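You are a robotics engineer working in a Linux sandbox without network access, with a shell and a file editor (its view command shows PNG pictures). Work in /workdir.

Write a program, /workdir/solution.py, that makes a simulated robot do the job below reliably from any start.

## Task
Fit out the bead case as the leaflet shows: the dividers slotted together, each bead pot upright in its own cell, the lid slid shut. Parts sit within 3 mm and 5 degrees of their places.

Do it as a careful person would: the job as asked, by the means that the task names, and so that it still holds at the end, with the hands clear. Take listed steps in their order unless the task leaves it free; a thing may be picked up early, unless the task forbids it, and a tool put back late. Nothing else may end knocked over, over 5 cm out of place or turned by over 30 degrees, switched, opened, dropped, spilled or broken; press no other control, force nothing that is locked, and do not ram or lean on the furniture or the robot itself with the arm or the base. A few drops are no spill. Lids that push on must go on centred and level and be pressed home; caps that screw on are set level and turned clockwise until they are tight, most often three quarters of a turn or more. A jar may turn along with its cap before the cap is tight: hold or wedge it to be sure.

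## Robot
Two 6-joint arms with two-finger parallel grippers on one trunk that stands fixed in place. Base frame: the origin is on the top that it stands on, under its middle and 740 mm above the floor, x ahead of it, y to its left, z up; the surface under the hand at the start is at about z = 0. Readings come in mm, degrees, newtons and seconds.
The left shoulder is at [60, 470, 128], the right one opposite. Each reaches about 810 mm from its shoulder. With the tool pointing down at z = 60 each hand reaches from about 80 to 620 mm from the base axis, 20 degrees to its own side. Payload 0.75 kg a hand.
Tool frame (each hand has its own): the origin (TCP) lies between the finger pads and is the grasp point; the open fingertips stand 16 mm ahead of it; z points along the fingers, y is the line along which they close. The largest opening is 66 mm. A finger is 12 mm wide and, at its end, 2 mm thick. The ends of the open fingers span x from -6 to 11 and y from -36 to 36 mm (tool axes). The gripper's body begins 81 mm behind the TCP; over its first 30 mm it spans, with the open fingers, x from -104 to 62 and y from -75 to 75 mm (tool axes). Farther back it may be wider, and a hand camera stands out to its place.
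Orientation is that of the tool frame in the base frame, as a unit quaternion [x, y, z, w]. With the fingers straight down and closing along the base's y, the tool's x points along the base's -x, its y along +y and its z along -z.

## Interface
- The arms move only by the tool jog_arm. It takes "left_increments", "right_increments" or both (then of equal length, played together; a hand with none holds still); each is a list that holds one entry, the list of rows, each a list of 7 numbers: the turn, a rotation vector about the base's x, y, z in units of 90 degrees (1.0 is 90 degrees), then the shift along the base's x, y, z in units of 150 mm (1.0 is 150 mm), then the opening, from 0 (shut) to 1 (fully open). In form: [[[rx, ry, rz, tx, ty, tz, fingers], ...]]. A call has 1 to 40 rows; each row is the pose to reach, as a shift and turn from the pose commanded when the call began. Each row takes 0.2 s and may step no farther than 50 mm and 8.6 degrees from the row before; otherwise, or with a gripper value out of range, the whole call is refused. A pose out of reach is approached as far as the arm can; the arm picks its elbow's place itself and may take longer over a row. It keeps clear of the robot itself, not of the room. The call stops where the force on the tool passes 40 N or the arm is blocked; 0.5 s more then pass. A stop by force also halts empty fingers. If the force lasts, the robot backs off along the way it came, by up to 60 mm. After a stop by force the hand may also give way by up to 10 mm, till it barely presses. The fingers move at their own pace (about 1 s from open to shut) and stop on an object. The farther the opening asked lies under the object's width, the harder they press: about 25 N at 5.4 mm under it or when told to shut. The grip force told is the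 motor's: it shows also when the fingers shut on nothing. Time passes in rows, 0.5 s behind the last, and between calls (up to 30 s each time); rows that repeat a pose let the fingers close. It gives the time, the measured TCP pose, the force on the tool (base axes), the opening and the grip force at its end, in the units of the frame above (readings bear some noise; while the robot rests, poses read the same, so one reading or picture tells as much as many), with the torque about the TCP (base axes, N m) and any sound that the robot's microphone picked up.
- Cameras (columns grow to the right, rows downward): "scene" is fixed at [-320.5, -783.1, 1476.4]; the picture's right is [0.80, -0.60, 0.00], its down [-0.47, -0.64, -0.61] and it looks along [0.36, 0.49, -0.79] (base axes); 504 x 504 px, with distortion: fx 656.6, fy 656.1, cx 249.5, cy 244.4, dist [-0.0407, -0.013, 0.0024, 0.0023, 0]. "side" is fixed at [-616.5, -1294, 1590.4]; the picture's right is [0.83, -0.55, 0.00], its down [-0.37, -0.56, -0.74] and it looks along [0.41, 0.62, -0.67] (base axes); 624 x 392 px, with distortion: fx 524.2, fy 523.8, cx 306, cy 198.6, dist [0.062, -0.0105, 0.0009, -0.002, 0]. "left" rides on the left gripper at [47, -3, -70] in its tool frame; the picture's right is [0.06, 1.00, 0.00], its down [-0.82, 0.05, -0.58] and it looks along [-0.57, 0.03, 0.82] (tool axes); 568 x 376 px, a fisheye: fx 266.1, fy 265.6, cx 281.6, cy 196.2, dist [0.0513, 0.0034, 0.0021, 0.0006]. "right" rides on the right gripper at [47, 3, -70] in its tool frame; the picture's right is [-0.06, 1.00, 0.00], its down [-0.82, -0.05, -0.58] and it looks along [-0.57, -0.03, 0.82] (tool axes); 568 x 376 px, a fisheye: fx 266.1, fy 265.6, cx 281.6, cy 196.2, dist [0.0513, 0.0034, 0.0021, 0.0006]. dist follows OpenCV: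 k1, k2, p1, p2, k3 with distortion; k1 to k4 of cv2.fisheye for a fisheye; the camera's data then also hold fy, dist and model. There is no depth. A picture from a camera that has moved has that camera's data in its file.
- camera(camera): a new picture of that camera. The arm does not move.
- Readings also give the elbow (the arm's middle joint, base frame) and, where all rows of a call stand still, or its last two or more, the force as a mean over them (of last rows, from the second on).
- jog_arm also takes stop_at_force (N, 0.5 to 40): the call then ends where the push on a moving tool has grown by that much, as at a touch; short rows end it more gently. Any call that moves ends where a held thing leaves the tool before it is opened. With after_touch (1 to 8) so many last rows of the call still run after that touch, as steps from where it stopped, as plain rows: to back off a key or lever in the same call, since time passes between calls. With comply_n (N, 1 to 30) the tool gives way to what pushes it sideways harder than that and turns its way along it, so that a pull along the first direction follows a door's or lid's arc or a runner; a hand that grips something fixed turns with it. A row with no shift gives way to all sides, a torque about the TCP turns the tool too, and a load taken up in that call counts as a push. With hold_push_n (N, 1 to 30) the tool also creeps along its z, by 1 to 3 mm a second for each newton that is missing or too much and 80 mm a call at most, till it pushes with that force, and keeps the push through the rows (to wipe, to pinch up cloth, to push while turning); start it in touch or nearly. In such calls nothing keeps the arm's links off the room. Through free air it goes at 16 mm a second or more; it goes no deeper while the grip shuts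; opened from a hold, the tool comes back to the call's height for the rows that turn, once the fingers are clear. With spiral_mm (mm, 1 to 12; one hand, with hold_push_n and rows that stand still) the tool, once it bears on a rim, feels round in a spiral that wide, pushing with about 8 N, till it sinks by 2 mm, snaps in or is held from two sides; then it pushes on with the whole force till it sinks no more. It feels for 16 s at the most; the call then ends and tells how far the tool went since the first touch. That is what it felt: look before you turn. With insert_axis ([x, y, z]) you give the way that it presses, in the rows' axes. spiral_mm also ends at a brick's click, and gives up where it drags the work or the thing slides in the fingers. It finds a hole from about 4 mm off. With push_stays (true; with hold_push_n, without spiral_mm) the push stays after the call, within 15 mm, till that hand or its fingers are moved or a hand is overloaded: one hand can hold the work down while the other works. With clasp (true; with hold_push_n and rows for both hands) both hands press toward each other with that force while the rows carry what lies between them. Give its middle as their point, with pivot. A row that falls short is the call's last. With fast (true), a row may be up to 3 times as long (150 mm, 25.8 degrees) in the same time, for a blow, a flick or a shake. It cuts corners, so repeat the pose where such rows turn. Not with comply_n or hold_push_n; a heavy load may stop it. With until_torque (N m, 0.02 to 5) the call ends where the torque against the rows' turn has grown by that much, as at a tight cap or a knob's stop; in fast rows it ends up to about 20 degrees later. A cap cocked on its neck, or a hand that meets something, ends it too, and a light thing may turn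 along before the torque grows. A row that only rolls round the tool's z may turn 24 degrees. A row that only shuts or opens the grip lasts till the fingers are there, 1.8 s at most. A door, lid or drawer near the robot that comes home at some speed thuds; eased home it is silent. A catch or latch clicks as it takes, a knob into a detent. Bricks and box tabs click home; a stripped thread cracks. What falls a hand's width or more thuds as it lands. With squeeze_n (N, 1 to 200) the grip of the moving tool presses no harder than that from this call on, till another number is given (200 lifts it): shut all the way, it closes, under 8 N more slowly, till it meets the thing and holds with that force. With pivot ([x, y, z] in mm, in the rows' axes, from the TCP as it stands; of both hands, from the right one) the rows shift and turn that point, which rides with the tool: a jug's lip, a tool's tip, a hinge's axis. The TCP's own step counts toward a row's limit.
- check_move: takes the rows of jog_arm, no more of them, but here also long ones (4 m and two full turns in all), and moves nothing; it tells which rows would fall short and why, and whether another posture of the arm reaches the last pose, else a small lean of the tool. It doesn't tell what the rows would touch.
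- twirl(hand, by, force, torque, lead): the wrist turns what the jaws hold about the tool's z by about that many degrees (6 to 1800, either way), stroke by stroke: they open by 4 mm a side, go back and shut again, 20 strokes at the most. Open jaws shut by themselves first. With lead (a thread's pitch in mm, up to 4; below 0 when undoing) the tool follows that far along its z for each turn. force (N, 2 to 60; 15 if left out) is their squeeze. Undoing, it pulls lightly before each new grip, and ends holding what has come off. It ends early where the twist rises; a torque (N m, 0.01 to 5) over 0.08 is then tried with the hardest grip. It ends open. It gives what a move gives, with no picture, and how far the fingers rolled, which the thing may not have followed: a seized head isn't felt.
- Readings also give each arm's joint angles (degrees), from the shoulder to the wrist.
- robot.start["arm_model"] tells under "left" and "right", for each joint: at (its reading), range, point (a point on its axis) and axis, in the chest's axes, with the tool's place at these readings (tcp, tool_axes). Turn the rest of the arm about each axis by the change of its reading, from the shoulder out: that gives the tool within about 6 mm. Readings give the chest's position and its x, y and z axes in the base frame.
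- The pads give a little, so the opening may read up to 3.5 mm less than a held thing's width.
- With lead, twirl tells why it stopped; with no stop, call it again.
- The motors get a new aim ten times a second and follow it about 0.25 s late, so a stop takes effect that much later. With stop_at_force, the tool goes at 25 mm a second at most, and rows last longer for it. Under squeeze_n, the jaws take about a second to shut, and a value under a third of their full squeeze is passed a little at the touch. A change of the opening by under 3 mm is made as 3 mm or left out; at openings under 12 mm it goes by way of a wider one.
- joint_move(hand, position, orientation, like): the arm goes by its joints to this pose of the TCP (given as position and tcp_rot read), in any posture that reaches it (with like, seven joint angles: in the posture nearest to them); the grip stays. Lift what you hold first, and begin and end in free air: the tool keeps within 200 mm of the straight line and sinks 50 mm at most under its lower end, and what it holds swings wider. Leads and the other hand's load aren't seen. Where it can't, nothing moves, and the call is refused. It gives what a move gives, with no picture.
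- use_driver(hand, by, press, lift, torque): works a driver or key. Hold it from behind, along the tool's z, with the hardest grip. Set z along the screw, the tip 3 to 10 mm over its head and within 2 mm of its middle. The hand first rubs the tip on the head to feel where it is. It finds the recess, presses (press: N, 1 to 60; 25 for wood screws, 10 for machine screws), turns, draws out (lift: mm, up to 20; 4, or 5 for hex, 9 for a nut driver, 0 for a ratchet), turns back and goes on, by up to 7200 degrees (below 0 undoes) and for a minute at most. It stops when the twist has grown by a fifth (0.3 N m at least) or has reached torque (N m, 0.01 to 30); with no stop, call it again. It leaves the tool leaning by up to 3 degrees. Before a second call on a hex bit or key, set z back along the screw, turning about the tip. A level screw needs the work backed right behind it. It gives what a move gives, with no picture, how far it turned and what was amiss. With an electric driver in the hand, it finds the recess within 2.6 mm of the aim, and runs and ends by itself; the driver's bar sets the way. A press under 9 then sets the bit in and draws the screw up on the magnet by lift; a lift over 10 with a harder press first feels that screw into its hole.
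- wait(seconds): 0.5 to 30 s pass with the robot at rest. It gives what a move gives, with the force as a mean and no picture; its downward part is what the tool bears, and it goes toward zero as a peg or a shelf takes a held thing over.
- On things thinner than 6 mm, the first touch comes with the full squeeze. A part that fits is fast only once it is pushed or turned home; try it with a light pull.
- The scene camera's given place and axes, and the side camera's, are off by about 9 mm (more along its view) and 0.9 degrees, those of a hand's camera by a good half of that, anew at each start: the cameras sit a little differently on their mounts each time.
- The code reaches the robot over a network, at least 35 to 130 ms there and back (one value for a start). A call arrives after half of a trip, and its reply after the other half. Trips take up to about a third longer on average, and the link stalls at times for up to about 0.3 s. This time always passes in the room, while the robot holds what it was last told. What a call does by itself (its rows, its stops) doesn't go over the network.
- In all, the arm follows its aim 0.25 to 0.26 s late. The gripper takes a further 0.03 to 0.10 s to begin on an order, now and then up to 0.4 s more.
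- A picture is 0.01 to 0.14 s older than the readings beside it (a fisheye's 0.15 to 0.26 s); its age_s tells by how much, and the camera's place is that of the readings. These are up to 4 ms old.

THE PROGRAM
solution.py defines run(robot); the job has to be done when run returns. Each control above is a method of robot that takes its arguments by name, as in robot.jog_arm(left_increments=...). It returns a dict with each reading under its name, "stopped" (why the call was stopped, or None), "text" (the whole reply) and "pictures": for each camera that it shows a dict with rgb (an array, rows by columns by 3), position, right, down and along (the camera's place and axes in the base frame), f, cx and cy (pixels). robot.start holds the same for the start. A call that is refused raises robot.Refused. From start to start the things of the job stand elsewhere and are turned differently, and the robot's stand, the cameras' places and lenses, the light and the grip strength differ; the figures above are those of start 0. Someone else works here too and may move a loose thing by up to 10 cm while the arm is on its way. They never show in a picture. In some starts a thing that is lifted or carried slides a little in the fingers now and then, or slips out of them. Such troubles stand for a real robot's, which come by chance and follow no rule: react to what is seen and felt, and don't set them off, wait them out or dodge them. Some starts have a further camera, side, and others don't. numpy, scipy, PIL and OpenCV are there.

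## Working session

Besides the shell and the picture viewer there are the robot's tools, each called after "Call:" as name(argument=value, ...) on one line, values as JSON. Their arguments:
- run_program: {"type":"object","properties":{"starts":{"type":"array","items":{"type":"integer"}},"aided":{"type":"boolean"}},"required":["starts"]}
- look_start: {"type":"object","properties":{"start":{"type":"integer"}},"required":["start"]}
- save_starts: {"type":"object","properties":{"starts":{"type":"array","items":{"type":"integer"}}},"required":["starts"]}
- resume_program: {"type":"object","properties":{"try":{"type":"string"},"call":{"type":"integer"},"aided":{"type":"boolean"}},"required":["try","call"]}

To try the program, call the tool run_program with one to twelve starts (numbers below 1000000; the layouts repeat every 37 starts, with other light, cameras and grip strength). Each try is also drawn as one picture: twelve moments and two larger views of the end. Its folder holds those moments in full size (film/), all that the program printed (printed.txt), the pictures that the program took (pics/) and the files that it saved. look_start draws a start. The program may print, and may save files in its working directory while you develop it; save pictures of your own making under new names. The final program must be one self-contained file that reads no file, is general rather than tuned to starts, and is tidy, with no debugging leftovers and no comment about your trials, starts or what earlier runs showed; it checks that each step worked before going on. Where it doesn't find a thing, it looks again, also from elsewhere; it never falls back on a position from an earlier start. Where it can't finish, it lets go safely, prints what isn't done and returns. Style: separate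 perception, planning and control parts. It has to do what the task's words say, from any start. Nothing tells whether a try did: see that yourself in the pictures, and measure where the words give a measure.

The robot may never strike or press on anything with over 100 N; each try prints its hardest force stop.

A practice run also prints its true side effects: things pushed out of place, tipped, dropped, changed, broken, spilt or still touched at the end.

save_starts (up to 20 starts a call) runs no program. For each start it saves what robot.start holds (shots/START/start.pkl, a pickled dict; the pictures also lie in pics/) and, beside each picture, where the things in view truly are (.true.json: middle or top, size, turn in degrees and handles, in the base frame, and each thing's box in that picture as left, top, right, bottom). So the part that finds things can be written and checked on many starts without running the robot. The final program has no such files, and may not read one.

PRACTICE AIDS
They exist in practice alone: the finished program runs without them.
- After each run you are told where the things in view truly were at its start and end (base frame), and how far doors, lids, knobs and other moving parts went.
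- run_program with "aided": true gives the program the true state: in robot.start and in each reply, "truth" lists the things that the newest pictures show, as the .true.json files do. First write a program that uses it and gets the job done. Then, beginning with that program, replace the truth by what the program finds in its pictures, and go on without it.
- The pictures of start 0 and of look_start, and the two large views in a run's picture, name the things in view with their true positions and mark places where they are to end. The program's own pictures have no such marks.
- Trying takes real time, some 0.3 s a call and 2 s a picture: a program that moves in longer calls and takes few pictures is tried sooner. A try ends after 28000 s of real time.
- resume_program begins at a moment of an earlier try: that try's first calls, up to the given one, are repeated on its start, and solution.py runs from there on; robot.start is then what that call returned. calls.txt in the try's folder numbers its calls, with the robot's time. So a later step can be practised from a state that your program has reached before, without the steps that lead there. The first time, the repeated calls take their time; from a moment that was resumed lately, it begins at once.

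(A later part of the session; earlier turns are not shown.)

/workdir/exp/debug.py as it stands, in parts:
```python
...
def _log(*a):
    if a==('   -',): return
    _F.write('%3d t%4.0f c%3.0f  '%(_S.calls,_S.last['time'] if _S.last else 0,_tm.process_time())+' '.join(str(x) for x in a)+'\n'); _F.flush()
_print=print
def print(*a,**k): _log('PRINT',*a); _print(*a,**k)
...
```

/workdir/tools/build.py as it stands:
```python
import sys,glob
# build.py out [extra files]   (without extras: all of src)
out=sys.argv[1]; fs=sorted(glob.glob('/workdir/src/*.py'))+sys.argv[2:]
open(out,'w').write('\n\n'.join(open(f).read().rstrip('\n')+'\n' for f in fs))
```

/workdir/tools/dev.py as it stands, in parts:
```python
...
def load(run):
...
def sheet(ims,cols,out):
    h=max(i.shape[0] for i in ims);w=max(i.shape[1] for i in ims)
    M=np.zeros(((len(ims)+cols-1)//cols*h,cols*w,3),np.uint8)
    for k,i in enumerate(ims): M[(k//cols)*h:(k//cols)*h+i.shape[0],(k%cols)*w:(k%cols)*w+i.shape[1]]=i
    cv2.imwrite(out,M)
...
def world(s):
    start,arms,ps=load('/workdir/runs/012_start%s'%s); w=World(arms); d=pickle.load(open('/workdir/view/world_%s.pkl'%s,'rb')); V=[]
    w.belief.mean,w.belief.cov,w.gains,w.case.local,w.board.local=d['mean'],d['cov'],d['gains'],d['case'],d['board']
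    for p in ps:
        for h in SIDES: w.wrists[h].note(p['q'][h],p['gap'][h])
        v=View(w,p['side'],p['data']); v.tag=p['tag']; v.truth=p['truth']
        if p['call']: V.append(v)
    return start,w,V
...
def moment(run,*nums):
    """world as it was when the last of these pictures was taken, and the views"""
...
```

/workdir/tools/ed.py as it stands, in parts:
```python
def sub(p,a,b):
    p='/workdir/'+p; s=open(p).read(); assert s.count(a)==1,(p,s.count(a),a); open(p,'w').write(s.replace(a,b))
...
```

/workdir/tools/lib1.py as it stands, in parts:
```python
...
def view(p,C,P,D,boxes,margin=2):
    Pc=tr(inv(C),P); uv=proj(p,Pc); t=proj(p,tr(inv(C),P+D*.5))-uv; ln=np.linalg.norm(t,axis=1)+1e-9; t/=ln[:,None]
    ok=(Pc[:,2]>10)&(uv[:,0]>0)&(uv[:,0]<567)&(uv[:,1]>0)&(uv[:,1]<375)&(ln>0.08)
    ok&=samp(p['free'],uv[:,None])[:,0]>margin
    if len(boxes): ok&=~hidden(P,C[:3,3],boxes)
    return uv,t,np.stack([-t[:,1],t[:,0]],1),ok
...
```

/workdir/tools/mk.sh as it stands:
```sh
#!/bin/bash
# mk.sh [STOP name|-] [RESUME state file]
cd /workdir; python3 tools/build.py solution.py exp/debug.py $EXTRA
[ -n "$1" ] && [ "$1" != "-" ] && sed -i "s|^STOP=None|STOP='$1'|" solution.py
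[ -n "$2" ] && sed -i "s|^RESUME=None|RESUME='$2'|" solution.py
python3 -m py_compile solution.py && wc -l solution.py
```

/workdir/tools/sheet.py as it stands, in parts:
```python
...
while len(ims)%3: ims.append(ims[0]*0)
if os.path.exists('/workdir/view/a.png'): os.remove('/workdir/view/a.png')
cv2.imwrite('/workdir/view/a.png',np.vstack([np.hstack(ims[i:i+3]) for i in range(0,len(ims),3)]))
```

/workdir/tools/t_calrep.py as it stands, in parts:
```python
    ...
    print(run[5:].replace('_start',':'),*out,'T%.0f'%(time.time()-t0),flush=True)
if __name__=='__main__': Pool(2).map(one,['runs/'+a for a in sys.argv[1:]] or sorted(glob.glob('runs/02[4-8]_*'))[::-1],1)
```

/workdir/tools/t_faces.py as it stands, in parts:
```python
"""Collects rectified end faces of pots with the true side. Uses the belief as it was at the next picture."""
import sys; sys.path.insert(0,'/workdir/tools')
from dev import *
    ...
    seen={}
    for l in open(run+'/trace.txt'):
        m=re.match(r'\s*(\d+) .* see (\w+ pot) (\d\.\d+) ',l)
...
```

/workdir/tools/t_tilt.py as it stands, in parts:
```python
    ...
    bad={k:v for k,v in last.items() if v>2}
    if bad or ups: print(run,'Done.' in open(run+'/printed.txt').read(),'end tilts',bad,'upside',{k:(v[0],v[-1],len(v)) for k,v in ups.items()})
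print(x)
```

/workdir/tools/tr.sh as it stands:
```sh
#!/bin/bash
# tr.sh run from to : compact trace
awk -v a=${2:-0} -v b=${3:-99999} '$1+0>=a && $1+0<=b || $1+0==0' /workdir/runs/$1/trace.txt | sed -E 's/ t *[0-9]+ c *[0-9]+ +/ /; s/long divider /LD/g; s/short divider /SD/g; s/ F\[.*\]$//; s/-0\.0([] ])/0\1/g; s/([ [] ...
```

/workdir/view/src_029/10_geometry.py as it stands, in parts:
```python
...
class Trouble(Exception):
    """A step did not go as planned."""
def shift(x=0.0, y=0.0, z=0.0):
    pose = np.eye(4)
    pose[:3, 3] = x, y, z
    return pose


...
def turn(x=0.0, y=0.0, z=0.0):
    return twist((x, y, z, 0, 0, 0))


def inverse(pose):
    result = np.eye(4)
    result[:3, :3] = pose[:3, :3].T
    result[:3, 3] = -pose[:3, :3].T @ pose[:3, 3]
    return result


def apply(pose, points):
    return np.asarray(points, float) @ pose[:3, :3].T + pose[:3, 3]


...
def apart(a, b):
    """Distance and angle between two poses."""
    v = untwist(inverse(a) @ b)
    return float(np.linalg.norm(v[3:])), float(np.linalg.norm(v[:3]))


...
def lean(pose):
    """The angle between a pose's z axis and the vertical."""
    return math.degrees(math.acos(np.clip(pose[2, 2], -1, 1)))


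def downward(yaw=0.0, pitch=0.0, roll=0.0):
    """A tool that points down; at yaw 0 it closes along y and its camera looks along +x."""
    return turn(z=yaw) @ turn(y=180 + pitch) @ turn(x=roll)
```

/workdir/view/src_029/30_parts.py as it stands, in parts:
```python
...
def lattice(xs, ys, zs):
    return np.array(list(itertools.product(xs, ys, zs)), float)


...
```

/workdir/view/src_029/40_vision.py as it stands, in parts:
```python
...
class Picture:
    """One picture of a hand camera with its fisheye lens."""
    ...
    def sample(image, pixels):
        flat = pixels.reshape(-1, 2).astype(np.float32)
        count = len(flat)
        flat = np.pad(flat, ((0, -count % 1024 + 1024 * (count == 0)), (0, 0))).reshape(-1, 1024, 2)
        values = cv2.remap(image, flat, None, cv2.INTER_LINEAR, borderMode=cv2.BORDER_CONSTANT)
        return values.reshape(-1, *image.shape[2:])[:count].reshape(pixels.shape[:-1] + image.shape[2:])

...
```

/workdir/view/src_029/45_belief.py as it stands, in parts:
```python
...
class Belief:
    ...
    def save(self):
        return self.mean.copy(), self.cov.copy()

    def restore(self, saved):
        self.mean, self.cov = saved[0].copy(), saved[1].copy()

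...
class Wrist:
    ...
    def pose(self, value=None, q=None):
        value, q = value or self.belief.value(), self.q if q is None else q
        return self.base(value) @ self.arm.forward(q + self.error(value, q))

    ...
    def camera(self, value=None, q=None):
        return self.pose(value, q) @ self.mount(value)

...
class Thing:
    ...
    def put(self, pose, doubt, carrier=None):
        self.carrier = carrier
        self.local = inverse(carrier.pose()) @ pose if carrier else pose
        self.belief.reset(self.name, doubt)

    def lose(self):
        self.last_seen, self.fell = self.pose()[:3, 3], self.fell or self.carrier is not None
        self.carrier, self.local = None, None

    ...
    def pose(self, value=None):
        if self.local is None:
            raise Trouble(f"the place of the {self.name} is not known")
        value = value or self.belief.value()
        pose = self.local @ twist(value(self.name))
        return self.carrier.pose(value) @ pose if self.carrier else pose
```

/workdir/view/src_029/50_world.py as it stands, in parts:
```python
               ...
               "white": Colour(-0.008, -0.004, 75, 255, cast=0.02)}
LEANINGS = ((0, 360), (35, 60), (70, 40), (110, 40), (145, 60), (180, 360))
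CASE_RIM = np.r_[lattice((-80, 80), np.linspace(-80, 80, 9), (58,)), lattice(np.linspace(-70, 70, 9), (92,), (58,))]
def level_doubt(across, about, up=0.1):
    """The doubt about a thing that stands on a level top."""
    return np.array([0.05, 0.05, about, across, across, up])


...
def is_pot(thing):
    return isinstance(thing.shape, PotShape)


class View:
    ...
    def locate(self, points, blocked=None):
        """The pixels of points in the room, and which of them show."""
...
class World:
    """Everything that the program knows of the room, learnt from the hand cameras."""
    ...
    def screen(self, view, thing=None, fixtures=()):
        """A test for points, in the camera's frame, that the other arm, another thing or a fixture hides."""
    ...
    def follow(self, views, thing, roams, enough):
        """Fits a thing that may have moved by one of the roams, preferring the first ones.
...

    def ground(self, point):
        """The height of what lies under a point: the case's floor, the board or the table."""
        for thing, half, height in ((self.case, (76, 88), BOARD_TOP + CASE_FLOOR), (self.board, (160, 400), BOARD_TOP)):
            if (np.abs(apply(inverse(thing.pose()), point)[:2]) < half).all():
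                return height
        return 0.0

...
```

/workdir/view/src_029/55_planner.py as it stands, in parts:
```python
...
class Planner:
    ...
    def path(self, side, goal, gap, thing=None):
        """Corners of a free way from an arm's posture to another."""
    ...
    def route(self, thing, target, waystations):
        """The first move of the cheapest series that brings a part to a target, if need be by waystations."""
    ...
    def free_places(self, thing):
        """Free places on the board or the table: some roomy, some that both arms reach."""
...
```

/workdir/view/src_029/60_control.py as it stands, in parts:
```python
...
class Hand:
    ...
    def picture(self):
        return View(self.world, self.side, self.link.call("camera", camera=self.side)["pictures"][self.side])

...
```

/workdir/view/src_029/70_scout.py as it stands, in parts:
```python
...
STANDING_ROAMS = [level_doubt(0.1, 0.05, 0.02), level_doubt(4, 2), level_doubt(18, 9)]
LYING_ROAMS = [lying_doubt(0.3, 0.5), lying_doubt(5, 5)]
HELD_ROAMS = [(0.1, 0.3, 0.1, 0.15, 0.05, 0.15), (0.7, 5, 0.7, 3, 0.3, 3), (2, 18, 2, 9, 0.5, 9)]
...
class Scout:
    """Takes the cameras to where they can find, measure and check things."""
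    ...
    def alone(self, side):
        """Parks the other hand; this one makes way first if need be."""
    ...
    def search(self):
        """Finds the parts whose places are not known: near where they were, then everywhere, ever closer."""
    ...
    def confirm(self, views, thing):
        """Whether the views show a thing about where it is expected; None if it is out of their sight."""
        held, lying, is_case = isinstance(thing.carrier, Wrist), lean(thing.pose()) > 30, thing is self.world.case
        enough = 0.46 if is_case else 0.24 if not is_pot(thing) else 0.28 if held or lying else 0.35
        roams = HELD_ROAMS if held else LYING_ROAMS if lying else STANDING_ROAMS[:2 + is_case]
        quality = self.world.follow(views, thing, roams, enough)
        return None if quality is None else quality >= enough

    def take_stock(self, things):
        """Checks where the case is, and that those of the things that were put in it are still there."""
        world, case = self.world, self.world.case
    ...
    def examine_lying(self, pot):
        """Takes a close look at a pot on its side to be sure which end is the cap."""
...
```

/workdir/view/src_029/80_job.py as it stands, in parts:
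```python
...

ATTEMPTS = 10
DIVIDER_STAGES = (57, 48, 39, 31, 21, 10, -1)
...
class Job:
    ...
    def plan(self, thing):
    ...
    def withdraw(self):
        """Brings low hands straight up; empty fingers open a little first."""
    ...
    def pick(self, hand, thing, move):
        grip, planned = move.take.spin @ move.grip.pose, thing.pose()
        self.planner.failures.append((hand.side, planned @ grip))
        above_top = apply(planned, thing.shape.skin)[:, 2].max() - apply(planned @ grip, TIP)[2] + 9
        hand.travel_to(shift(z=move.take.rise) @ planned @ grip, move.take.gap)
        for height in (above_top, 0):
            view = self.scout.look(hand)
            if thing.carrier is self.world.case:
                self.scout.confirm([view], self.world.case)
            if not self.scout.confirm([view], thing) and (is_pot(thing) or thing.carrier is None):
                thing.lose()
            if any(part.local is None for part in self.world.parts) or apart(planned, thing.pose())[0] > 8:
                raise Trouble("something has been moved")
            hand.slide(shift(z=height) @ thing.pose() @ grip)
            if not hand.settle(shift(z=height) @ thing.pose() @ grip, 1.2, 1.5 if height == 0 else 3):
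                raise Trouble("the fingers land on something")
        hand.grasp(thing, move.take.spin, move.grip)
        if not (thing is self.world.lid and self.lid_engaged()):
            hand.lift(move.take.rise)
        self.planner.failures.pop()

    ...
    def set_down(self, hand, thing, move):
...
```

```bash
cd /workdir && export OMP_NUM_THREADS=1 && cat > tools/t_faces2.py <<'EOF'
import sys; sys.path.insert(0,'/workdir/tools')
from dev import *
import os
D=pickle.load(open('view/faces_a.pkl','rb'))+pickle.load(open('view/faces_b.pkl','rb'))
G=np.arange(-16,16.1,0.5); R=np.hypot(*np.meshgrid(G,G))
for d in D:
    d['face']=Picture.sample(d['rgb'],d['px']); d['dist']=np.linalg.norm(d['eye']); d['cos']=(abs(d['eye'][2])-19.6)/np.linalg.norm(d['eye']-(0,0,np.sign(d['eye'][2])*19.6)); d['show']=d['ok'][R<11].mean()
def tile(d,txt=''):
    im=d['face'][:,:,::-1]; im=np.clip(im/np.percentile(im,95)*220,0,255).astype(np.uint8); im=cv2.resize(im,(104,104)); im=np.pad(im,((0,24),(0,2),(0,0)))
    cv2.putText(im,'%s %d %s'%(d['run'][-3:],d['n'],d['name'][:2]),(0,113),0,.33,(255,255,255),1); cv2.putText(im,'d%d c%.1f %s'%(d['dist'],d['cos'],txt),(0,125),0,.33,(0,255,255),1); return im
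def show(T):
    if os.path.exists('view/a.png'): os.remove('view/a.png')
    sheet(T,12,'view/a.png')
if __name__=='__main__':
    B=[d for d in D if not d['cap'] and d['show']>.5]; C=[d for d in D if d['cap'] and d['show']>.5]; print(len(D),len(B),len(C))
    from collections import Counter; print(Counter(d['name'] for d in B))
    r=np.random.default_rng(0); B.sort(key=lambda d:-d['cos']); show([tile(d) for d in B[:72]]+[tile(C[i]) for i in r.choice(len(C),24)])
EOF
python3 tools/t_faces2.py
```

```text
1815 51 1719
Counter({'pink pot': 18, 'teal pot': 15, 'orange pot': 7, 'purple pot': 7, 'green pot': 4})
```

View /workdir/view/a.png

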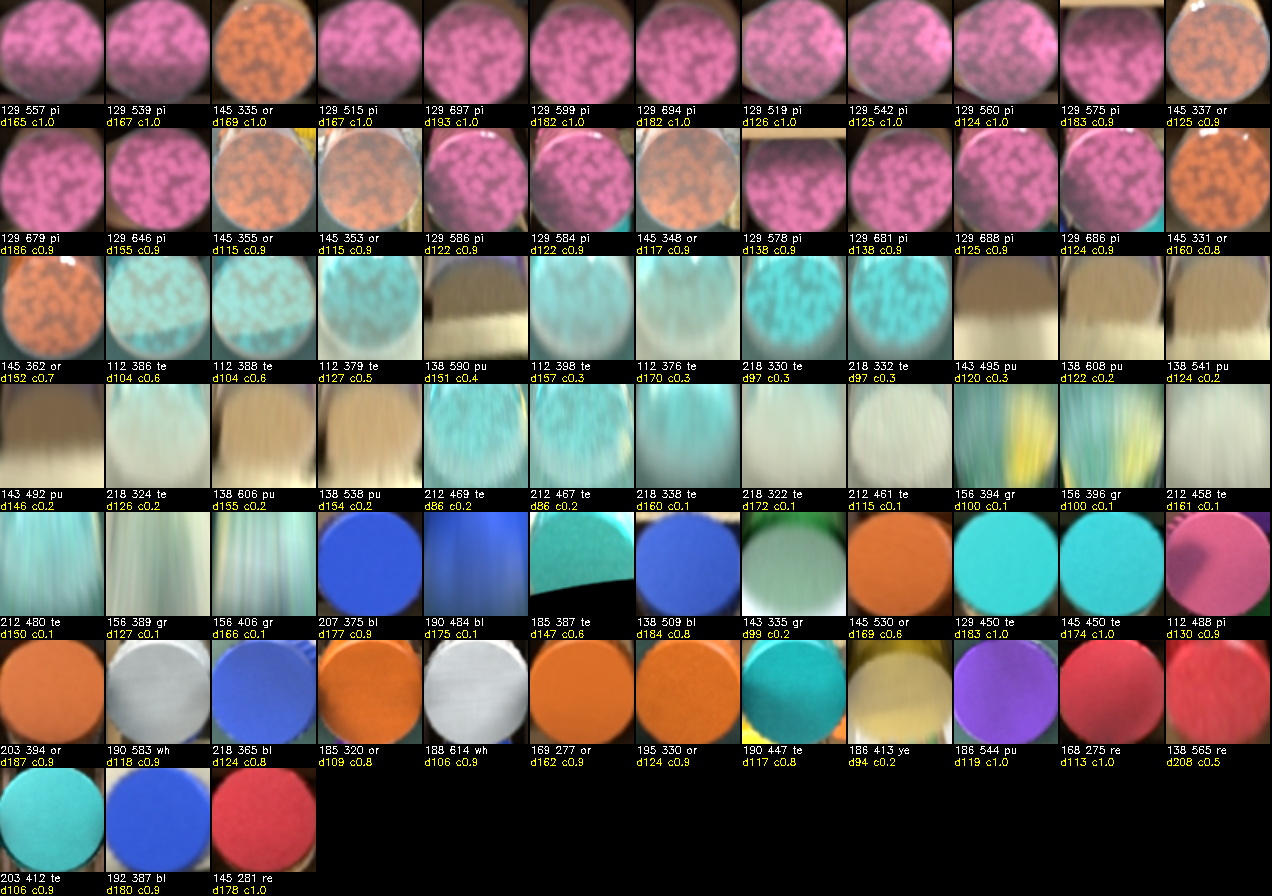

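```bash
cd /workdir && export OMP_NUM_THREADS=1 && cat > tools/t_faces3.py <<'EOF'
import sys; sys.path.insert(0,'/workdir/tools')
from t_faces2 import *
def m_dog(d,s1,s2,rad=11,pct=50,off=15):
    L=np.log(d['face'].mean(2)+off); b=cv2.GaussianBlur(L,(0,0),2*s1)-cv2.GaussianBlur(L,(0,0),2*s2); m=(R<rad)&d['ok']
    return 100*np.percentile(np.abs(b[m]),pct)
def m_dir(d,s,h,rad=11,pct=50,off=15,mode='min'):
    L=cv2.GaussianBlur(np.log(d['face'].mean(2)+off),(0,0),2*s); m=(R<rad)&d['ok']; k=int(round(2*h)); j=int(round(2*h/1.414))
    c=[np.abs(np.roll(L,a,(0,1))+np.roll(L,(-a[0],-a[1]),(0,1))-2*L)[m] for a in((k,0),(0,k),(j,j),(j,-j))]
    return 100*min(np.percentile(x,pct) for x in c)
if __name__=='__main__':
  S=[d for d in D if d['show']>.8 and d['cos']>.6 and d['dist']<200]; B=[d for d in S if not d['cap']]; C=[d for d in S if d['cap']]; print(len(B),len(C))
  for name,f in [('dog%s'%(a,),lambda d,a=a:m_dog(d,*a)) for a in((.5,1.2),(.7,1.4),(.7,2),(1,2),(.7,1.4,11,35))]+[('dir%s'%(a,),lambda d,a=a:m_dir(d,*a)) for a in((.5,1.5),(.5,2),(.7,2),(.7,2.5),(.5,2.5),(1,2),(1,2.5),(1,3),(.7,2,11,35),(.7,2,11,65),(.7,2,9,50))]:
    b=np.array([f(d) for d in B]); c=np.array([f(d) for d in C]); print(name,'beads',np.percentile(b,[0,10,50,100]),'caps',np.percentile(c,[50,90,99,99.7,100]),'ratio %.2f %.2f'%(b.min()/c.max(),np.percentile(b,10)/np.percentile(c,99)))
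EOF
python3 tools/t_faces3.py
```

```text
25 1313
dog(0.5, 1.2) beads [1.1  1.27 1.87 2.39] caps [0.26 0.44 0.72 0.79 1.  ] ratio 1.10 1.77
dog(0.7, 1.4) beads [0.98 1.18 1.76 2.29] caps [0.22 0.37 0.58 0.82 1.2 ] ratio 0.82 2.03
dog(0.7, 2) beads [1.47 1.75 2.72 3.62] caps [0.33 0.61 1.04 1.65 2.61] ratio 0.56 1.68
dog(1, 2) beads [1.02 1.23 2.   2.57] caps [0.23 0.47 0.85 1.33 2.14] ratio 0.48 1.45
dog(0.7, 1.4, 11, 35) beads [0.68 0.82 1.21 1.62] caps [0.15 0.25 0.39 0.59 0.65] ratio 1.05 2.12
dir(0.5, 1.5) beads [2.48 3.08 4.29 5.61] caps [0.61 1.13 1.78 2.   2.19] ratio 1.14 1.74
dir(0.5, 2) beads [3.73 4.36 6.73 8.57] caps [0.84 1.44 2.14 2.47 2.64] ratio 1.41 2.04
dir(0.7, 2) beads [3.12 3.6  5.8  7.15] caps [0.66 1.09 1.58 1.77 2.  ] ratio 1.56 2.28
dir(0.7, 2.5) beads [4.02 4.5  7.3  9.05] caps [0.8  1.31 1.93 2.14 2.43] ratio 1.65 2.33
dir(0.5, 2.5) beads [ 4.67  5.37  8.5  10.54] caps [0.98 1.6  2.39 2.66 3.03] ratio 1.54 2.25
dir(1, 2) beads [2.23 2.47 4.14 5.15] caps [0.45 0.73 1.08 1.21 1.27] ratio 1.75 2.29
dir(1, 2.5) beads [2.84 3.26 5.56 6.76] caps [0.58 1.   1.53 1.69 1.82] ratio 1.56 2.14
dir(1, 3) beads [2.96 3.62 5.94 7.44] caps [0.63 1.11 1.77 2.14 2.48] ratio 1.19 2.05
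dir(0.7, 2, 11, 35) beads [2.04 2.39 3.8  4.71] caps [0.44 0.73 1.08 1.17 1.38] ratio 1.47 2.21
dir(0.7, 2, 11, 65) beads [ 4.18  4.83  8.01 10.11] caps [0.92 1.52 2.23 2.46 2.7 ] ratio 1.54 2.16
dir(0.7, 2, 9, 50) beads [3.03 3.67 5.62 7.2 ] caps [0.63 1.05 1.61 1.78 2.11] ratio 1.44 2.28
```

```bash
cd /workdir && export OMP_NUM_THREADS=1 && python3 tools/t_acc.py 026 027 028 029; ls exp; cat exp/drop*.py 2>/dev/null | head -40; cat tools/ed.py
```

```text
026_start100 purple true [ 1.11 -2.  ] 2.3 est [ 0.4 -1.4]
026_start102 purple true [1.87 0.81] 2.0 est [0.7 0.4]
026_start93 green true [ 0.56 -2.  ] 2.1 est [ 0.1 -1.3]
028_start152 yellow true [1.92 1.23] 2.3 est [1.2 1. ]
028_start154 purple true [-1.79  0.86] 2.0 est [-1.2  1.1]
028_start162 red true [-0.12 -1.95] 2.0 est [ 0.  -1.5]
028_start163 white true [ 2.12 -0.07] 2.1 est [ 1.2 -0.4]
028_start169 white true [-0.69 -1.9 ] 2.0 est [ 0.6 -0.7]
029_start188 green true [ 0.98 -1.83] 2.1 est [ 0.2 -1. ]
029_start190 teal true [ 1.97 -1.45] 2.4 est [ 1.  -1.3]
029_start194 orange true [1.14 2.  ] 2.3 est [0.8 1.4]
40 est-true mean [-0.37 -0.03] sd [0.49 0.38]
per pot
 [[-0.37 -0.51 -0.66 -0.32 -0.47 -0.45 -0.13 -0.19 -0.21]
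 [-0.14 -0.14  0.05  0.05 -0.05  0.1  -0.05 -0.09  0.04]]
true mean [ 0.39 -0.25] sd [0.66 0.65] 
 [[ 0.16  0.57  0.6   0.35  0.5   0.32  0.23  0.39  0.39]
 [-0.24 -0.06 -0.09 -0.6  -0.3  -0.1  -0.1  -0.33 -0.4 ]]
true dist pct [0.98 1.45 2.22 2.44] est [0.72 1.41 1.94 2.6 ]
base.py
body.py
body2.py
collect.py
ctl.py
debug.py
drop.py
jm.py
kin.py
lidlook.py
rec.py
_follow2=Hand.follow
class _D: plan=None
def follow2(h,path,touching=False):
    w=h.world; load=h.load
    if _D.plan is None:
        _D.rng=np.random.default_rng(int(abs(h.link.robot.start['left_position'][0])*1000+abs(h.link.robot.start['right_position'][1])*10))
        _D.plan=set(_D.rng.choice(9,2,replace=False).tolist()); _log('DROPPLAN',_D.plan)
    if load in w.pots and w.pots.index(load) in _D.plan and len(path)>6:
        rel=inverse(h.wrist.pose())@load.pose(); P=np.array([(inverse(w.case.pose())@h.wrist.pose(q=q)@rel)[:3,3] for q in path])
        d=np.r_[0,np.linalg.norm(np.diff(P[:,:2],axis=0),axis=1)]*(np.abs(P[:,:2])<(90,102)).all(1)
        if d.sum()>25:
            _D.plan.discard(w.pots.index(load)); k=_D.rng.choice(len(d),p=d/d.sum())
            h.drive.follow(path[:k+1],False); _log('INJECT',load.name,_r(P[k],0))
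            try: h.drive.set_fingers(44)
            except Trouble: pass
            h.link.call('wait',seconds=2.0); h.drive.set_fingers(0.0); h.check_hold()
    return _follow2(h,path,touching)
Hand.follow=follow2
_lose=Thing.lose
_adopt2=World.adopt
def adopt2(w,thing,guesses,views,*a,**k):
    q=_adopt2(w,thing,guesses,views,*a,**k)
    if thing in w.pots and thing.fell:
        tr=[(v.num,x) for v in views for x in _S.truths.get(v.num,[]) if thing.name.split()[0] in x['name'].split() and 'board' not in x['name']]
        c=[x for v in views for x in _S.truths.get(v.num,[]) if 'bead case' in x['name'] and x['centre'][2]<80]
        if tr and c: C=shift(*c[0]['centre'])@turn(z=c[0]['yaw']+90)@shift(z=-29); _log('    FELL truth',_r(apply(inverse(C),tr[-1][1]['centre']),0),'tilt',tr[-1][1]['tilt'],'views',[v.num for v in views],'est lean %.0f'%lean(thing.pose()) if thing.local is not None else '')
    return q
World.adopt=adopt2
_S.truths={}
_picture2=Hand.picture
def picture2(h):
    v=_picture2(h); _S.truths[v.num]=_S.truth; return v
Hand.picture=picture2
def sub(p,a,b):
    p='/workdir/'+p; s=open(p).read(); assert s.count(a)==1,(p,s.count(a),a); open(p,'w').write(s.replace(a,b))
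def span(p,a,b,new):
    p='/workdir/'+p; s=open(p).read(); i=s.index(a); j=s.index(b,i) if b else len(s); open(p,'w').write(s[:i]+new+s[j:])
```

```bash
cd /workdir && export OMP_NUM_THREADS=1 && cat > tools/t_bias.py <<'EOF'
import sys; sys.path.insert(0,'/workdir/tools')
from dev import *
import re
out=[]
for run in sys.argv[2:]:
    if 'Done.' not in open(run+'/printed.txt').read(): continue
    L=open(run+'/trace.txt').read().splitlines(); seen={}
    for k,l in enumerate(L):
        m=re.match(r'\s*(\d+) .* see (\w+ pot) (\d\.\d+) \S+ \[\S+ \S+ (\S+)\]',l)
        if m and abs(float(m.group(4))-25.2)<1.5: seen.setdefault(int(m.group(1)),set()).add(m.group(2))
    for n in sorted(seen):
        try: w,(v,)=moment(run,n)
        except FileNotFoundError: continue
        c=[x for x in v.truth if 'bead case' in x['name'] and x['centre'][2]<80]; d=[x['centre'][:2] for x in v.truth if 'divider' in x['name']]
        if not c or len(d)<4: continue
        ctr=(np.array(c[0]['centre'][:2])+np.sum(d,0))/5
        w.follow([v],w.case,STANDING_ROAMS,0.46); keep=w.belief.save()
        for pot in w.pots:
            if pot.name not in seen[n] or pot.carrier is not w.case: continue
            tr=[x for x in v.truth if x['name'].split()[0]==pot.name.split()[0] and 'pot' in x['name']]
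            if not tr or tr[0]['tilt']>2: continue
            w.belief.restore(keep); pot.put(pot.pose(),level_doubt(1.5,.1,.25),w.case); keep=w.belief.save()
            q=w.follow([v],pot,STANDING_ROAMS[:1],0.35)
            if not q or q<.35: continue
            B=inverse(w.case.pose()); p=(B@pot.pose())[:3,3]
            out.append(dict(run=run,n=n,side=v.side,name=pot.name,q=q,p=p,true=apply(turn(z=-(c[0]['yaw']+90)),np.r_[tr[0]['centre'][:2]-ctr,0])[:2],eye=(B@v.camera())[:3,3],cam=(B@v.camera())[:3,:3],stock=len(seen[n])>3))
    print(run,len(out),flush=True)
pickle.dump(out,open(sys.argv[1],'wb'))
EOF
(python3 tools/t_bias.py view/bias_a.pkl runs/026_* runs/028_start15* > view/fa.txt 2>&1 &
python3 tools/t_bias.py view/bias_b.pkl runs/029_* runs/028_start1[67]* > view/fb.txt 2>&1; wait); tail -n 1 view/fa.txt; tail -n 1 view/fb.txt
python3 - <<'EOF'
import pickle,numpy as np
np.set_printoptions(precision=2,suppress=True)
D=pickle.load(open('/workdir/view/bias_a.pkl','rb'))+pickle.load(open('/workdir/view/bias_b.pkl','rb'))
for name,S in(('all',D),('stock',[d for d in D if d['stock']]),('release',[d for d in D if not d['stock']])):
    E=np.array([d['p'][:2]-d['true'] for d in S]); r=np.array([d['eye']-d['p']-(0,0,19.6) for d in S]); t=r[:,:2]/r[:,2:]; P=np.array([d['p'] for d in S])
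    print(name,len(S),'mean',E.mean(0),'sd',E.std(0),'tan mean',t.mean(0),'z',P[:,2].mean())
    for a in (0,1):
        A=np.c_[np.ones(len(S)),t[:,a],P[:,a]/50]; c=np.linalg.lstsq(A,E[:,a],rcond=None)[0]; print('  axis',a,'const,tan,pos',c,'res',(E[:,a]-A@c).std().round(2))
EOF
```

```text
runs/028_start156 432
runs/028_start173 395
all 827 mean [-0.4  -0.04] sd [0.57 0.5 ] tan mean [-0.21 -0.11] z 25.172810980905968
  axis 0 const,tan,pos [-0.28  0.53 -0.09] res 0.5
  axis 1 const,tan,pos [ 0.01  0.37 -0.  ] res 0.45
stock 399 mean [-0.38 -0.11] sd [0.61 0.54] tan mean [-0.2 -0.3] z 25.16645381252609
  axis 0 const,tan,pos [-0.28  0.4  -0.17] res 0.52
  axis 1 const,tan,pos [-0.01  0.32 -0.  ] res 0.48
release 428 mean [-0.43  0.03] sd [0.52 0.46] tan mean [-0.21  0.06] z 25.178737406568523
  axis 0 const,tan,pos [-0.24  0.84 -0.03] res 0.46
  axis 1 const,tan,pos [-0.01  0.7   0.01] res 0.41
```

```bash
cd /workdir && export OMP_NUM_THREADS=1 && python3 - <<'EOF'
import pickle,glob,numpy as np
np.set_printoptions(precision=2,suppress=True)
A=[];Z=[]
for run in sorted(glob.glob('runs/02[6-9]*')):
    if 'Done.' not in open(run+'/printed.txt').read(): continue
    log=pickle.load(open(run+'/log.pkl','rb'))
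    for n,a,r in log[::-1]:
        tr=r.get('truth') or []
        c=[x for x in tr if 'bead case' in x['name'] and x['centre'][2]<80]; d=[x['centre'][:2] for x in tr if 'divider' in x['name']]; l=[x for x in tr if 'lid' in x['name']]; p=[x['centre'][:2] for x in tr if 'pot' in x['name']]
        if c and len(d)==4 and l and len(p)==9:
            C=np.array(c[0]['centre'][:2]); A.append(np.r_[np.mean(d,0)-C,np.array(l[0]['centre'][:2])-C,np.mean(p,0)-C]); break
A=np.array(A); print(len(A),'div,lid,pots - case',A.mean(0),'se',A.std(0)/len(A)**.5); print(c,[x for x in tr if 'pot' in x['name']][0])
EOF
```

```text
40 div,lid,pots - case [ 0.19  0.11  0.45 -4.03  0.46 -0.15] se [0.06 0.04 0.08 0.02 0.05 0.06]
[{'name': 'wooden bead case', 'centre': [305.0, -11.0, 41.0], 'size': [192.0, 168.0, 58.0], 'yaw': -90.0, 'tilt': 0, 'foot_top_z': [12.0, 70.0]}] {'name': 'red bead pot', 'centre': [357.0, 50.0, 37.0], 'size': [36.0, 36.0, 40.0], 'yaw': 57.0, 'tilt': 0, 'foot_top_z': [17.0, 57.0]}
```

```bash
cd /workdir && export OMP_NUM_THREADS=1 && python3 - <<'EOF'
import sys; sys.path.insert(0,'tools')
from ed import *
sub('src/50_world.py','''    def ground(self, point):''','''    def mottle(self, view, pot):
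        """How mottled a pot's nearer end is, even in its smoothest direction; None if it does not show well."""
        eye = apply(inverse(pot.pose()), view.camera()[:3, 3])
        distance, grid = np.linalg.norm(eye), np.arange(-13, 13.1, 0.5)
        if distance > 200 or abs(eye[2]) - pot.shape.HALF < 0.55 * distance:
            return None
        points = lattice(grid, grid, [math.copysign(pot.shape.HALF, eye[2])])
        pixels, seen = view.locate(apply(pot.pose(), points), self.screen(view, pot))
        colours, middle = Picture.sample(view.picture.rgb, pixels), np.hypot(*points[:, :2].T) < 10.5
        if seen[middle].mean() < 0.8 or pot.colour.distance(np.median(colours[seen & middle], 0)) > 3.5:
            return None
        level = cv2.GaussianBlur(np.log(colours.mean(1) + 15).reshape(len(grid), -1), (0, 0), 2.0)
        bends = (np.roll(level, step, (0, 1)) + np.roll(level, np.negative(step), (0, 1)) - 2 * level
                 for step in ((4, 0), (0, 4), (3, 3), (3, -3)))
        return 100 * min(np.median(np.abs(bend.ravel()[seen & middle])) for bend in bends)

    def reversed_in(self, view, pot):
        """Whether a view shows beads where a pot's cap should be, or a plain cap where its bottom should be."""
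        mottle = self.mottle(view, pot)
        if mottle is None:
            return False
        return mottle > BEADY if apply(inverse(pot.pose()), view.camera()[:3, 3])[2] > 0 else mottle < PLAIN

    def ground(self, point):''')
sub('src/50_world.py','''LEANINGS = (''','''PLAIN, BEADY = 0.8, 1.6
LEANINGS = (''')
sub('src/45_belief.py','''    def lose(self):''','''    def turn_over(self):
        """Swaps a pot's two ends and keeps about the same doubt."""
        self.put(self.pose() @ turn(x=180), np.sqrt(self.belief.cov.diagonal()[self.belief.blocks[self.name]]), self.carrier)

    def lose(self):''')
sub('src/70_scout.py','''        held, lying, is_case = isinstance(thing.carrier, Wrist), lean(thing.pose()) > 30, thing is self.world.case''','''        held, lying, is_case = isinstance(thing.carrier, Wrist), 30 < lean(thing.pose()) < 150, thing is self.world.case''')
sub('src/70_scout.py','''        quality = self.world.follow(views, thing, roams, enough)
''','''        quality = self.world.follow(views, thing, roams, enough)
        if is_pot(thing) and any(self.world.reversed_in(view, thing) for view in views):
            thing.turn_over()
            quality = self.world.follow(views, thing, roams, enough)
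''')
sub('src/80_job.py','''            if any(part.local is None for part in self.world.parts) or apart(planned, thing.pose())[0] > 8:
                raise Trouble("something has been moved")
''','''            if any(part.local is None for part in self.world.parts) or apart(planned, thing.pose())[0] > 8:
                raise Trouble("something has been moved")
            if apart(planned, thing.pose())[1] > 90:
                raise Trouble(f"the {thing.name} is the other way up")
''')
sub('src/80_job.py','ATTEMPTS = 10','ATTEMPTS = 14')
EOF
grep -n "lean(" src/*.py
```

```text
src/10_geometry.py:67:def lean(pose):
src/55_planner.py:297:        if lean(pot.pose()) > 120:
src/55_planner.py:299:        if lean(pot.pose()) > 30:
src/70_scout.py:167:        held, lying, is_case = isinstance(thing.carrier, Wrist), 30 < lean(thing.pose()) < 150, thing is self.world.case
src/80_job.py:32:        angle = lean(relation) if is_pot(thing) else min(apart(spin, relation)[1] for spin in handling(thing).spins)
src/80_job.py:80:            if is_pot(thing) and 30 < lean(thing.pose()) < 150:
src/80_job.py:154:            doubt = lying_doubt(2, 2) if lean(pose) > 30 else level_doubt(1.5, 0.1, 0.25)
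```

```bash
cd /workdir && export OMP_NUM_THREADS=1 && python3 - <<'EOF'
import sys; sys.path.insert(0,'tools')
from ed import *
sub('src/10_geometry.py','''def downward(''','''def on_side(pose):
    return 30 < lean(pose) < 150


def downward(''')
sub('src/70_scout.py','30 < lean(thing.pose()) < 150, thing is','on_side(thing.pose()), thing is')
sub('src/80_job.py','30 < lean(thing.pose()) < 150:','on_side(thing.pose()):')
sub('src/80_job.py','if lean(pose) > 30 else','if on_side(pose) else')
EOF
cat > tools/t_flip.py <<'EOF'
import sys; sys.path.insert(0,'/workdir/tools')
from dev import *
run,name,a,b=sys.argv[1],sys.argv[2],int(sys.argv[3]),int(sys.argv[4])
for n in sorted(int(f[-7:-4]) for f in glob.glob(run+'/m???.pkl')):
    if not a<=n<=b: continue
    w,(v,)=moment(run,n); pot=[p for p in w.pots if p.name.startswith(name)][0]
    if pot.local is None or apart(v.camera(),pot.pose())[0]>230: continue
    tr=[x for x in v.truth if x['name'].split()[0]==name and 'pot' in x['name']]
    w.follow([v],w.case,STANDING_ROAMS,0.46); l0=lean(pot.pose()); qs=[]; f=w.follow
    w.follow=lambda *a:(qs.append(f(*a)),qs[-1])[1]
    r=Scout(w,None,None).confirm([v],pot); m=w.mottle(v,pot)
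    print(n,'d%d'%apart(v.camera(),pot.pose())[0],'held' if isinstance(pot.carrier,Wrist) else '','true',tr and tr[0]['tilt'],'lean %d -> %d'%(l0,lean(pot.pose())),r,[q and round(q,2) for q in qs],m and round(m,2))
EOF
python3 tools/t_flip.py runs/027_start145 orange 318 365; echo; python3 tools/t_flip.py runs/027_start129 pink 508 700
```

```text
331 d160  true 180 lean 155 -> 179 True [np.float64(0.56)] 3.54
333 d173  true 180 lean 178 -> 178 True [np.float64(0.51)] None
335 d168  true 180 lean 178 -> 179 True [np.float64(0.38)] 3.52
337 d127  true 180 lean 178 -> 178 True [np.float64(0.44)] 2.37
348 d117 held true 90 lean 90 -> 89 True [np.float64(0.57)] 2.26
350 d115 held true 90 lean 91 -> 91 True [np.float64(0.57)] 2.38
353 d115 held true 89 lean 90 -> 90 True [np.float64(0.59)] 2.19
355 d115 held true 89 lean 90 -> 90 True [np.float64(0.54)] 2.66
362 d152  true 90 lean 89 -> 91 True [np.float64(0.63)] 3.14
364 d170  true 90 lean 91 -> 92 True [np.float64(0.6)] None

515 d167  true 180 lean 179 -> 179 True [np.float64(0.62)] 4.19
519 d126  true 180 lean 179 -> 179 True [np.float64(0.58)] 3.75
539 d167  true 180 lean 179 -> 179 True [np.float64(0.58)] 4.15
542 d125  true 180 lean 179 -> 179 True [np.float64(0.54)] 3.32
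557 d165  true 180 lean 179 -> 179 True [np.float64(0.57)] 4.04
560 d124  true 180 lean 179 -> 179 True [np.float64(0.53)] 3.48
575 d183  true 180 lean 4 -> 174 True [np.float64(0.5), np.float64(0.59)] 4.27
578 d138  true 180 lean 4 -> 175 True [np.float64(0.4), np.float64(0.57)] 4.3
584 d118 held true 177 lean 0 -> 175 True [np.float64(0.37), np.float64(0.65)] 4.55
586 d118 held true 179 lean 0 -> 179 True [np.float64(0.34), np.float64(0.46)] 4.62
599 d182  true 180 lean 0 -> 179 True [np.float64(0.41), np.float64(0.44)] 4.86
613 d178  true 180 lean 0 -> 179 True [np.float64(0.35), np.float64(0.51)] 4.87
617 d208  true 180 lean 0 -> 0 True [np.float64(0.49)] None
619 d180  true 180 lean 0 -> 179 True [np.float64(0.38), np.float64(0.47)] 4.76
622 d133  true 180 lean 0 -> 179 True [np.float64(0.35), np.float64(0.45)] 5.17
629 d188  true 180 lean 0 -> 179 True [np.float64(0.33), np.float64(0.45)] 4.6
631 d159  true 180 lean 0 -> 179 True [np.float64(0.41), np.float64(0.4)] 4.73
641 d189  true 180 lean 0 -> 179 True [np.float64(0.37), np.float64(0.47)] 4.59
643 d201  true 180 lean 0 -> 0 False [np.float64(0.28)] None
646 d156  true 180 lean 0 -> 179 True [np.float64(0.37), np.float64(0.42)] 5.07
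648 d178  true 180 lean 0 -> 179 True [np.float64(0.42), np.float64(0.49)] 4.63
651 d131  true 180 lean 0 -> 179 True [np.float64(0.32), np.float64(0.39)] 5.02
656 d175  true 180 lean 0 -> 179 True [np.float64(0.42), np.float64(0.59)] 4.82
658 d142  true 180 lean 0 -> 179 True [np.float64(0.38), np.float64(0.44)] 5.08
667 d175  true 180 lean 0 -> 179 True [np.float64(0.46), np.float64(0.67)] 4.73
669 d182  true 180 lean 0 -> 179 True [np.float64(0.3), np.float64(0.47)] 4.76
679 d186  true 180 lean 6 -> 173 True [np.float64(0.38), np.float64(0.4)] 4.66
681 d138  true 180 lean 6 -> 173 True [np.float64(0.42), np.float64(0.37)] 5.08
686 d117 held true 173 lean 0 -> 172 True [np.float64(0.4), np.float64(0.66)] 4.51
688 d117 held true 176 lean 0 -> 175 True [np.float64(0.34), np.float64(0.5)] 4.43
694 d183  true 180 lean 0 -> 179 True [np.float64(0.41), np.float64(0.59)] 4.87
697 d194  true 180 lean 0 -> 179 True [np.float64(0.39), np.float64(0.48)] 4.63
```

```bash
cd /workdir && export OMP_NUM_THREADS=1 && python3 - <<'EOF'
import sys; sys.path.insert(0,'tools')
from ed import *
sub('src/70_scout.py','''        held, lying, is_case = isinstance(thing.carrier, Wrist), on_side(thing.pose()), thing is self.world.case
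        enough = 0.46 if is_case else 0.24 if not is_pot(thing) else 0.28 if held or lying else 0.35
        roams = HELD_ROAMS if held else LYING_ROAMS if lying else STANDING_ROAMS[:2 + is_case]
''','''        held, pose, is_case = isinstance(thing.carrier, Wrist), thing.pose(), thing is self.world.case
        enough = 0.46 if is_case else 0.24 if not is_pot(thing) else 0.28 if held or lean(pose) > 30 else 0.35
        roams = HELD_ROAMS if held else LYING_ROAMS if on_side(pose) else STANDING_ROAMS[:2 + is_case]
''')
EOF
bash tools/tr.sh runs/027_start129 503 580 2>/dev/null | cut -c1-170 | grep -v "see \(red\|orange\|yellow\|green\|teal\|blue\|purple\)" | head -70 || true
```

```text
(no output)
```

```bash
cd /workdir && cat tools/tr.sh; awk '$1>=503 && $1<=580' runs/027_start129/trace.txt | cut -c1-170 | grep -v "see \(red\|orange\|yellow\|green\|teal\|blue\|purple\)" | head -70
```

```text
#!/bin/bash
# tr.sh run from to : compact trace
awk -v a=${2:-0} -v b=${3:-99999} '$1+0>=a && $1+0<=b || $1+0==0' /workdir/runs/$1/trace.txt | sed -E 's/ t *[0-9]+ c *[0-9]+ +/ /; s/long divider /LD/g; s/short divider /SD/g; s/ F\[.*\]$//; s/-0\.0([] ])/0\1/g; s/([ []) *0\.0([] ])/\10\2/g' | cut -c1-175
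503 t1164 c324   fingers 44 -> 44.6
505 t1169 c324   fingers 0 -> 0.0
505 t1169 c324  PRINT Trying the pink pot again: the pink pot is not in the fingers
506 t1170 c324   fingers 14 -> 13.9
507 t1176 c327   travel l at[305 81 130] q[64 19 84 -13 72 70] gap66.0
509 t1182 c330   travel l at[194 152 178] q[66 -7 108 4 69 22] gap66.0
511 t1185 c330   travel l at[360 168 150] q[51 3 104 -14 54 -9] gap66.0
512 t1185 c359    adopt pink pot 0.53 104 [-57.3 -10.6 24.9] ax[0.2 0.1]
512 t1185 c359      FELL truth [-57 -10 25] tilt 180 views [510, 512] est lean 180
512 t1185 c366  ROUTE pink pot right grip[0.77 0.00 0.64] take(c1.55 gap58 room-1.1) to[130 78 18] lean90 leave(c1.59 gap41 room-0.8)
513 t1220 c366   travel l at[326 437 278] q[8 -16 97 0 99 8] gap66.0
514 t1226 c367   travel r at[249 72 116] q[64 21 96 54 27 108] gap58.1
515 t1226 c367    see pink pot 0.65 r0.65,r0.67 [-57.6 -11.0 24.9] ax[0.8 -0.2] TRUE[-57 -10 25] yaw218 tilt180
516 t1228 c367   slide r to[248 72 74] miss[3.2 -4.1] gap58.1 F[-0 -0 -1]
517 t1230 c367   slide r to[248 72 74] miss[1.8 -1.9] gap58.1 F[2 3 -2]
518 t1232 c367   slide r to[248 72 74] miss[0.5 1.2] gap58.1 F[2 2 -1]
519 t1232 c368    see pink pot 0.60 r0.60,r0.66 [-57.7 -11.4 24.9] ax[1.3 -0.4] TRUE[-57 -10 25] yaw218 tilt180
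520 t1234 c368   slide r to[248 71 55] miss[2.7 1.6] gap58.1 F[-1 -1 1]
521 t1236 c368   slide r to[248 71 55] miss[2.4 1.3] gap58.1 F[3 5 -1]
522 t1237 c368   slide r to[248 71 55] miss[1.3 2.1] gap58.1 F[-0 0 0]
523 t1239 c368   slide r to[248 71 55] miss[1.5 1.9] gap58.1 F[0 -1 -0]
524 t1240 c368   slide r to[248 71 55] miss[0.8 1.2] gap58.1 F[1 0 -0]
525 t1246 c368   fingers 0 -> 42.2
525 t1246 c368  PRINT Trying the pink pot again: the pink pot is not in the fingers
526 t1248 c368   fingers 48 -> 48.2
527 t1250 c368   slide r to[243 71 91] miss[0.9 2.0] gap48.2 F[2 4 1]
528 t1256 c368   travel r at[336 -427 279] q[8 -16 96 -0 99 8] gap66.0
530 t1269 c371   travel l at[269 86 148] q[75 11 96 -31 67 -132] gap66.0
533 t1283 c374   travel l at[178 12 145] q[75 47 36 2 120 68] gap66.0
535 t1287 c374   travel l at[215 160 147] q[78 12 96 -24 92 84] gap66.0
536 t1287 c376    adopt pink pot 0.71 104 [-57.8 -9.6 24.7] ax[0.2 0.1]
536 t1287 c376      FELL truth [-59 -10 25] tilt 180 views [534, 536] est lean 180
536 t1287 c383  ROUTE pink pot right grip[0.77 0.00 0.64] take(c1.92 gap58 room-1.4) to[130 78 18] lean90 leave(c1.60 gap46 room-1.4)
537 t1300 c383   travel l at[326 438 279] q[8 -16 97 0 99 8] gap66.0
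538 t1306 c383   travel r at[248 74 117] q[64 22 96 53 27 110] gap58.1
539 t1306 c384    see pink pot 0.61 r0.61,r0.64 [-58.1 -10.1 24.8] ax[1.1 -0.1] TRUE[-59 -10 25] yaw215 tilt180
540 t1309 c384   slide r to[247 73 74] miss[3.2 -3.6] gap58.1 F[0 1 -1]
541 t1310 c384   slide r to[247 73 74] miss[1.1 -1.0] gap58.1 F[0 0 -2]
542 t1310 c384    see pink pot 0.55 r0.55,r0.61 [-58.4 -10.6 24.8] ax[0.9 -0.1] TRUE[-59 -10 25] yaw215 tilt180
543 t1313 c384   slide r to[247 72 55] miss[0.8 1.5] gap58.1 F[-1 -2 1]
544 t1319 c384   fingers 0 -> 42.2
544 t1319 c384  PRINT Trying the pink pot again: the pink pot is not in the fingers
545 t1320 c384   fingers 48 -> 48.2
546 t1322 c384   slide r to[244 74 94] miss[2.3 1.0] gap48.2 F[2 4 0]
547 t1328 c385   travel r at[337 -424 282] q[8 -16 96 0 99 8] gap66.0
548 t1337 c388   travel l at[279 151 136] q[55 -9 124 4 32 -55] gap66.0
551 t1348 c390   travel l at[168 81 178] q[78 2 99 -5 66 143] gap66.0
553 t1353 c391   travel l at[167 167 186] q[79 -3 103 -12 84 80] gap66.0
554 t1353 c392    adopt pink pot 0.73 114 [-58.0 -8.6 25.1] ax[0.1 -0.0]
554 t1353 c392      FELL truth [-58 -9 25] tilt 180 views [552, 554] est lean 180
554 t1353 c399  ROUTE pink pot right grip[0.77 0.00 0.64] take(c2.11 gap58 room-1.0) to[130 78 18] lean90 leave(c1.56 gap41 room-0.7)
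555 t1366 c399   travel l at[325 438 280] q[8 -16 97 -0 99 8] gap66.0
556 t1372 c399   travel r at[248 75 115] q[64 22 95 52 27 110] gap58.1
557 t1372 c400    see pink pot 0.62 r0.62,r0.63 [-58.0 -9.5 25.2] ax[0.8 -0.3] TRUE[-58 -9 25] yaw214 tilt180
558 t1375 c400   slide r to[248 74 74] miss[1.4 -3.9] gap58.1 F[-3 -3 -2]
559 t1376 c400   slide r to[248 74 74] miss[0.7 -1.7] gap58.1 F[-0 1 -2]
560 t1376 c400    see pink pot 0.58 r0.58,r0.60 [-58.2 -9.9 25.1] ax[1.2 -0.3] TRUE[-58 -9 25] yaw214 tilt180
561 t1379 c401   slide r to[247 73 55] miss[1.0 1.4] gap58.1 F[-0 0 1]
562 t1385 c401   fingers 0 -> 42.2
562 t1385 c401  PRINT Trying the pink pot again: the pink pot is not in the fingers
563 t1386 c401   fingers 48 -> 48.2
564 t1388 c401   slide r to[245 74 92] miss[1.2 2.0] gap48.2 F[2 3 -0]
565 t1394 c401   travel r at[337 -423 280] q[8 -15 96 0 99 8] gap66.0
567 t1408 c404   travel l at[311 55 137] q[71 39 55 -29 101 -160] gap66.0
570 t1426 c407   travel l at[219 85 157] q[58 6 100 24 64 129] gap66.0
572 t1430 c407   travel l at[215 237 172] q[49 -30 133 15 51 118] gap66.0
573 t1430 c432    adopt pink pot 0.55 94 [-58.9 -8.8 24.4] ax[3.9 -0.3]
573 t1430 c432      FELL truth [-58 -9 25] tilt 180 views [571, 573] est lean 4
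573 t1430 c444  ROUTE pink pot left grip[0.00 0.00 -1.00] take(c0.07 gap58 room7.4) to[254 96 37] lean0 leave(c0.10 gap46 room6.3)
574 t1464 c445   travel l at[253 88 129] q[63 17 86 3 78 62] gap57.8
```

```bash
cd /workdir && export OMP_NUM_THREADS=1 && cat > exp/flip.py <<'EOF'
class _P: plan=None
_fit3=Job.fit
def fit3(job,thing):
    w=job.world
    if _P.plan is None:
        st=job._start; rng=np.random.default_rng(int(abs(st['left_position'][0])*1000+abs(st['right_position'][1])*10)+int(st['pictures']['left']['rgb'].sum()))
        _P.plan=dict(zip(rng.choice(9,3,replace=False,p=np.array([3,1,3,3,2,3,3,1,3])/22).tolist(),('board','cell','board'))); _log('FLIPPLAN',_P.plan)
    kind=_P.plan.pop(w.pots.index(thing),None) if thing in w.pots else None
    if kind:
        _log('=== INJECT',thing.name,kind); pick=0
        for _ in range(7):
            try:
                held=isinstance(thing.carrier,Wrist)
                if not held:
                    job.scout.search()
                    if on_side(thing.pose()): job.scout.examine_lying(thing)
                    if lean(thing.pose())>150 and (kind=='board' or thing.carrier is w.case): break
                places=job.planner.free_places(thing)
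                ws=[p@shift(z=20)@turn(y=t) for p in places[:5] for t in(0,180)]+[p@shift(z=17.8)@turn(z=yaw)@turn(y=90) for p in places[:3] for yaw in range(0,360,60)]
                target=w.case.pose()@job.steps[thing]@turn(y=180) if kind=='cell' else places[pick]@shift(z=20)@turn(y=180)
                move=job.planner.route(thing,target,ws); hand=job.scout.alone(move.side)
                if not held: job.pick(hand,thing,move)
                job.set_down(hand,thing,move)
            except Trouble as t:
                _log('   inject trouble',t); pick+='no hand' in str(t)
                try: job.withdraw()
                except Trouble: pass
        if thing.local is not None and not isinstance(thing.carrier,Wrist) and lean(thing.pose())>150:
            thing.turn_over(); _log('=== MISLED',thing.name); _print('misled about',thing.name,kind)
    return _fit3(job,thing)
Job.fit=fit3
EOF
cat >> exp/debug.py <<'EOF'
_mottle=World.mottle
def mottle(w,view,pot):
    m=_mottle(w,view,pot); cap=apply(inverse(pot.pose()),view.camera()[:3,3])[2]>0
    if m is not None and (m>1.1 or not cap): _log('  mottle',pot.name,'%.2f'%m,'cap' if cap else 'bottom','d%d'%apart(view.camera(),pot.pose())[0])
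    return m
World.mottle=mottle
EOF
EXTRA=exp/flip.py tools/mk.sh -
```

```text
2448 solution.py
```

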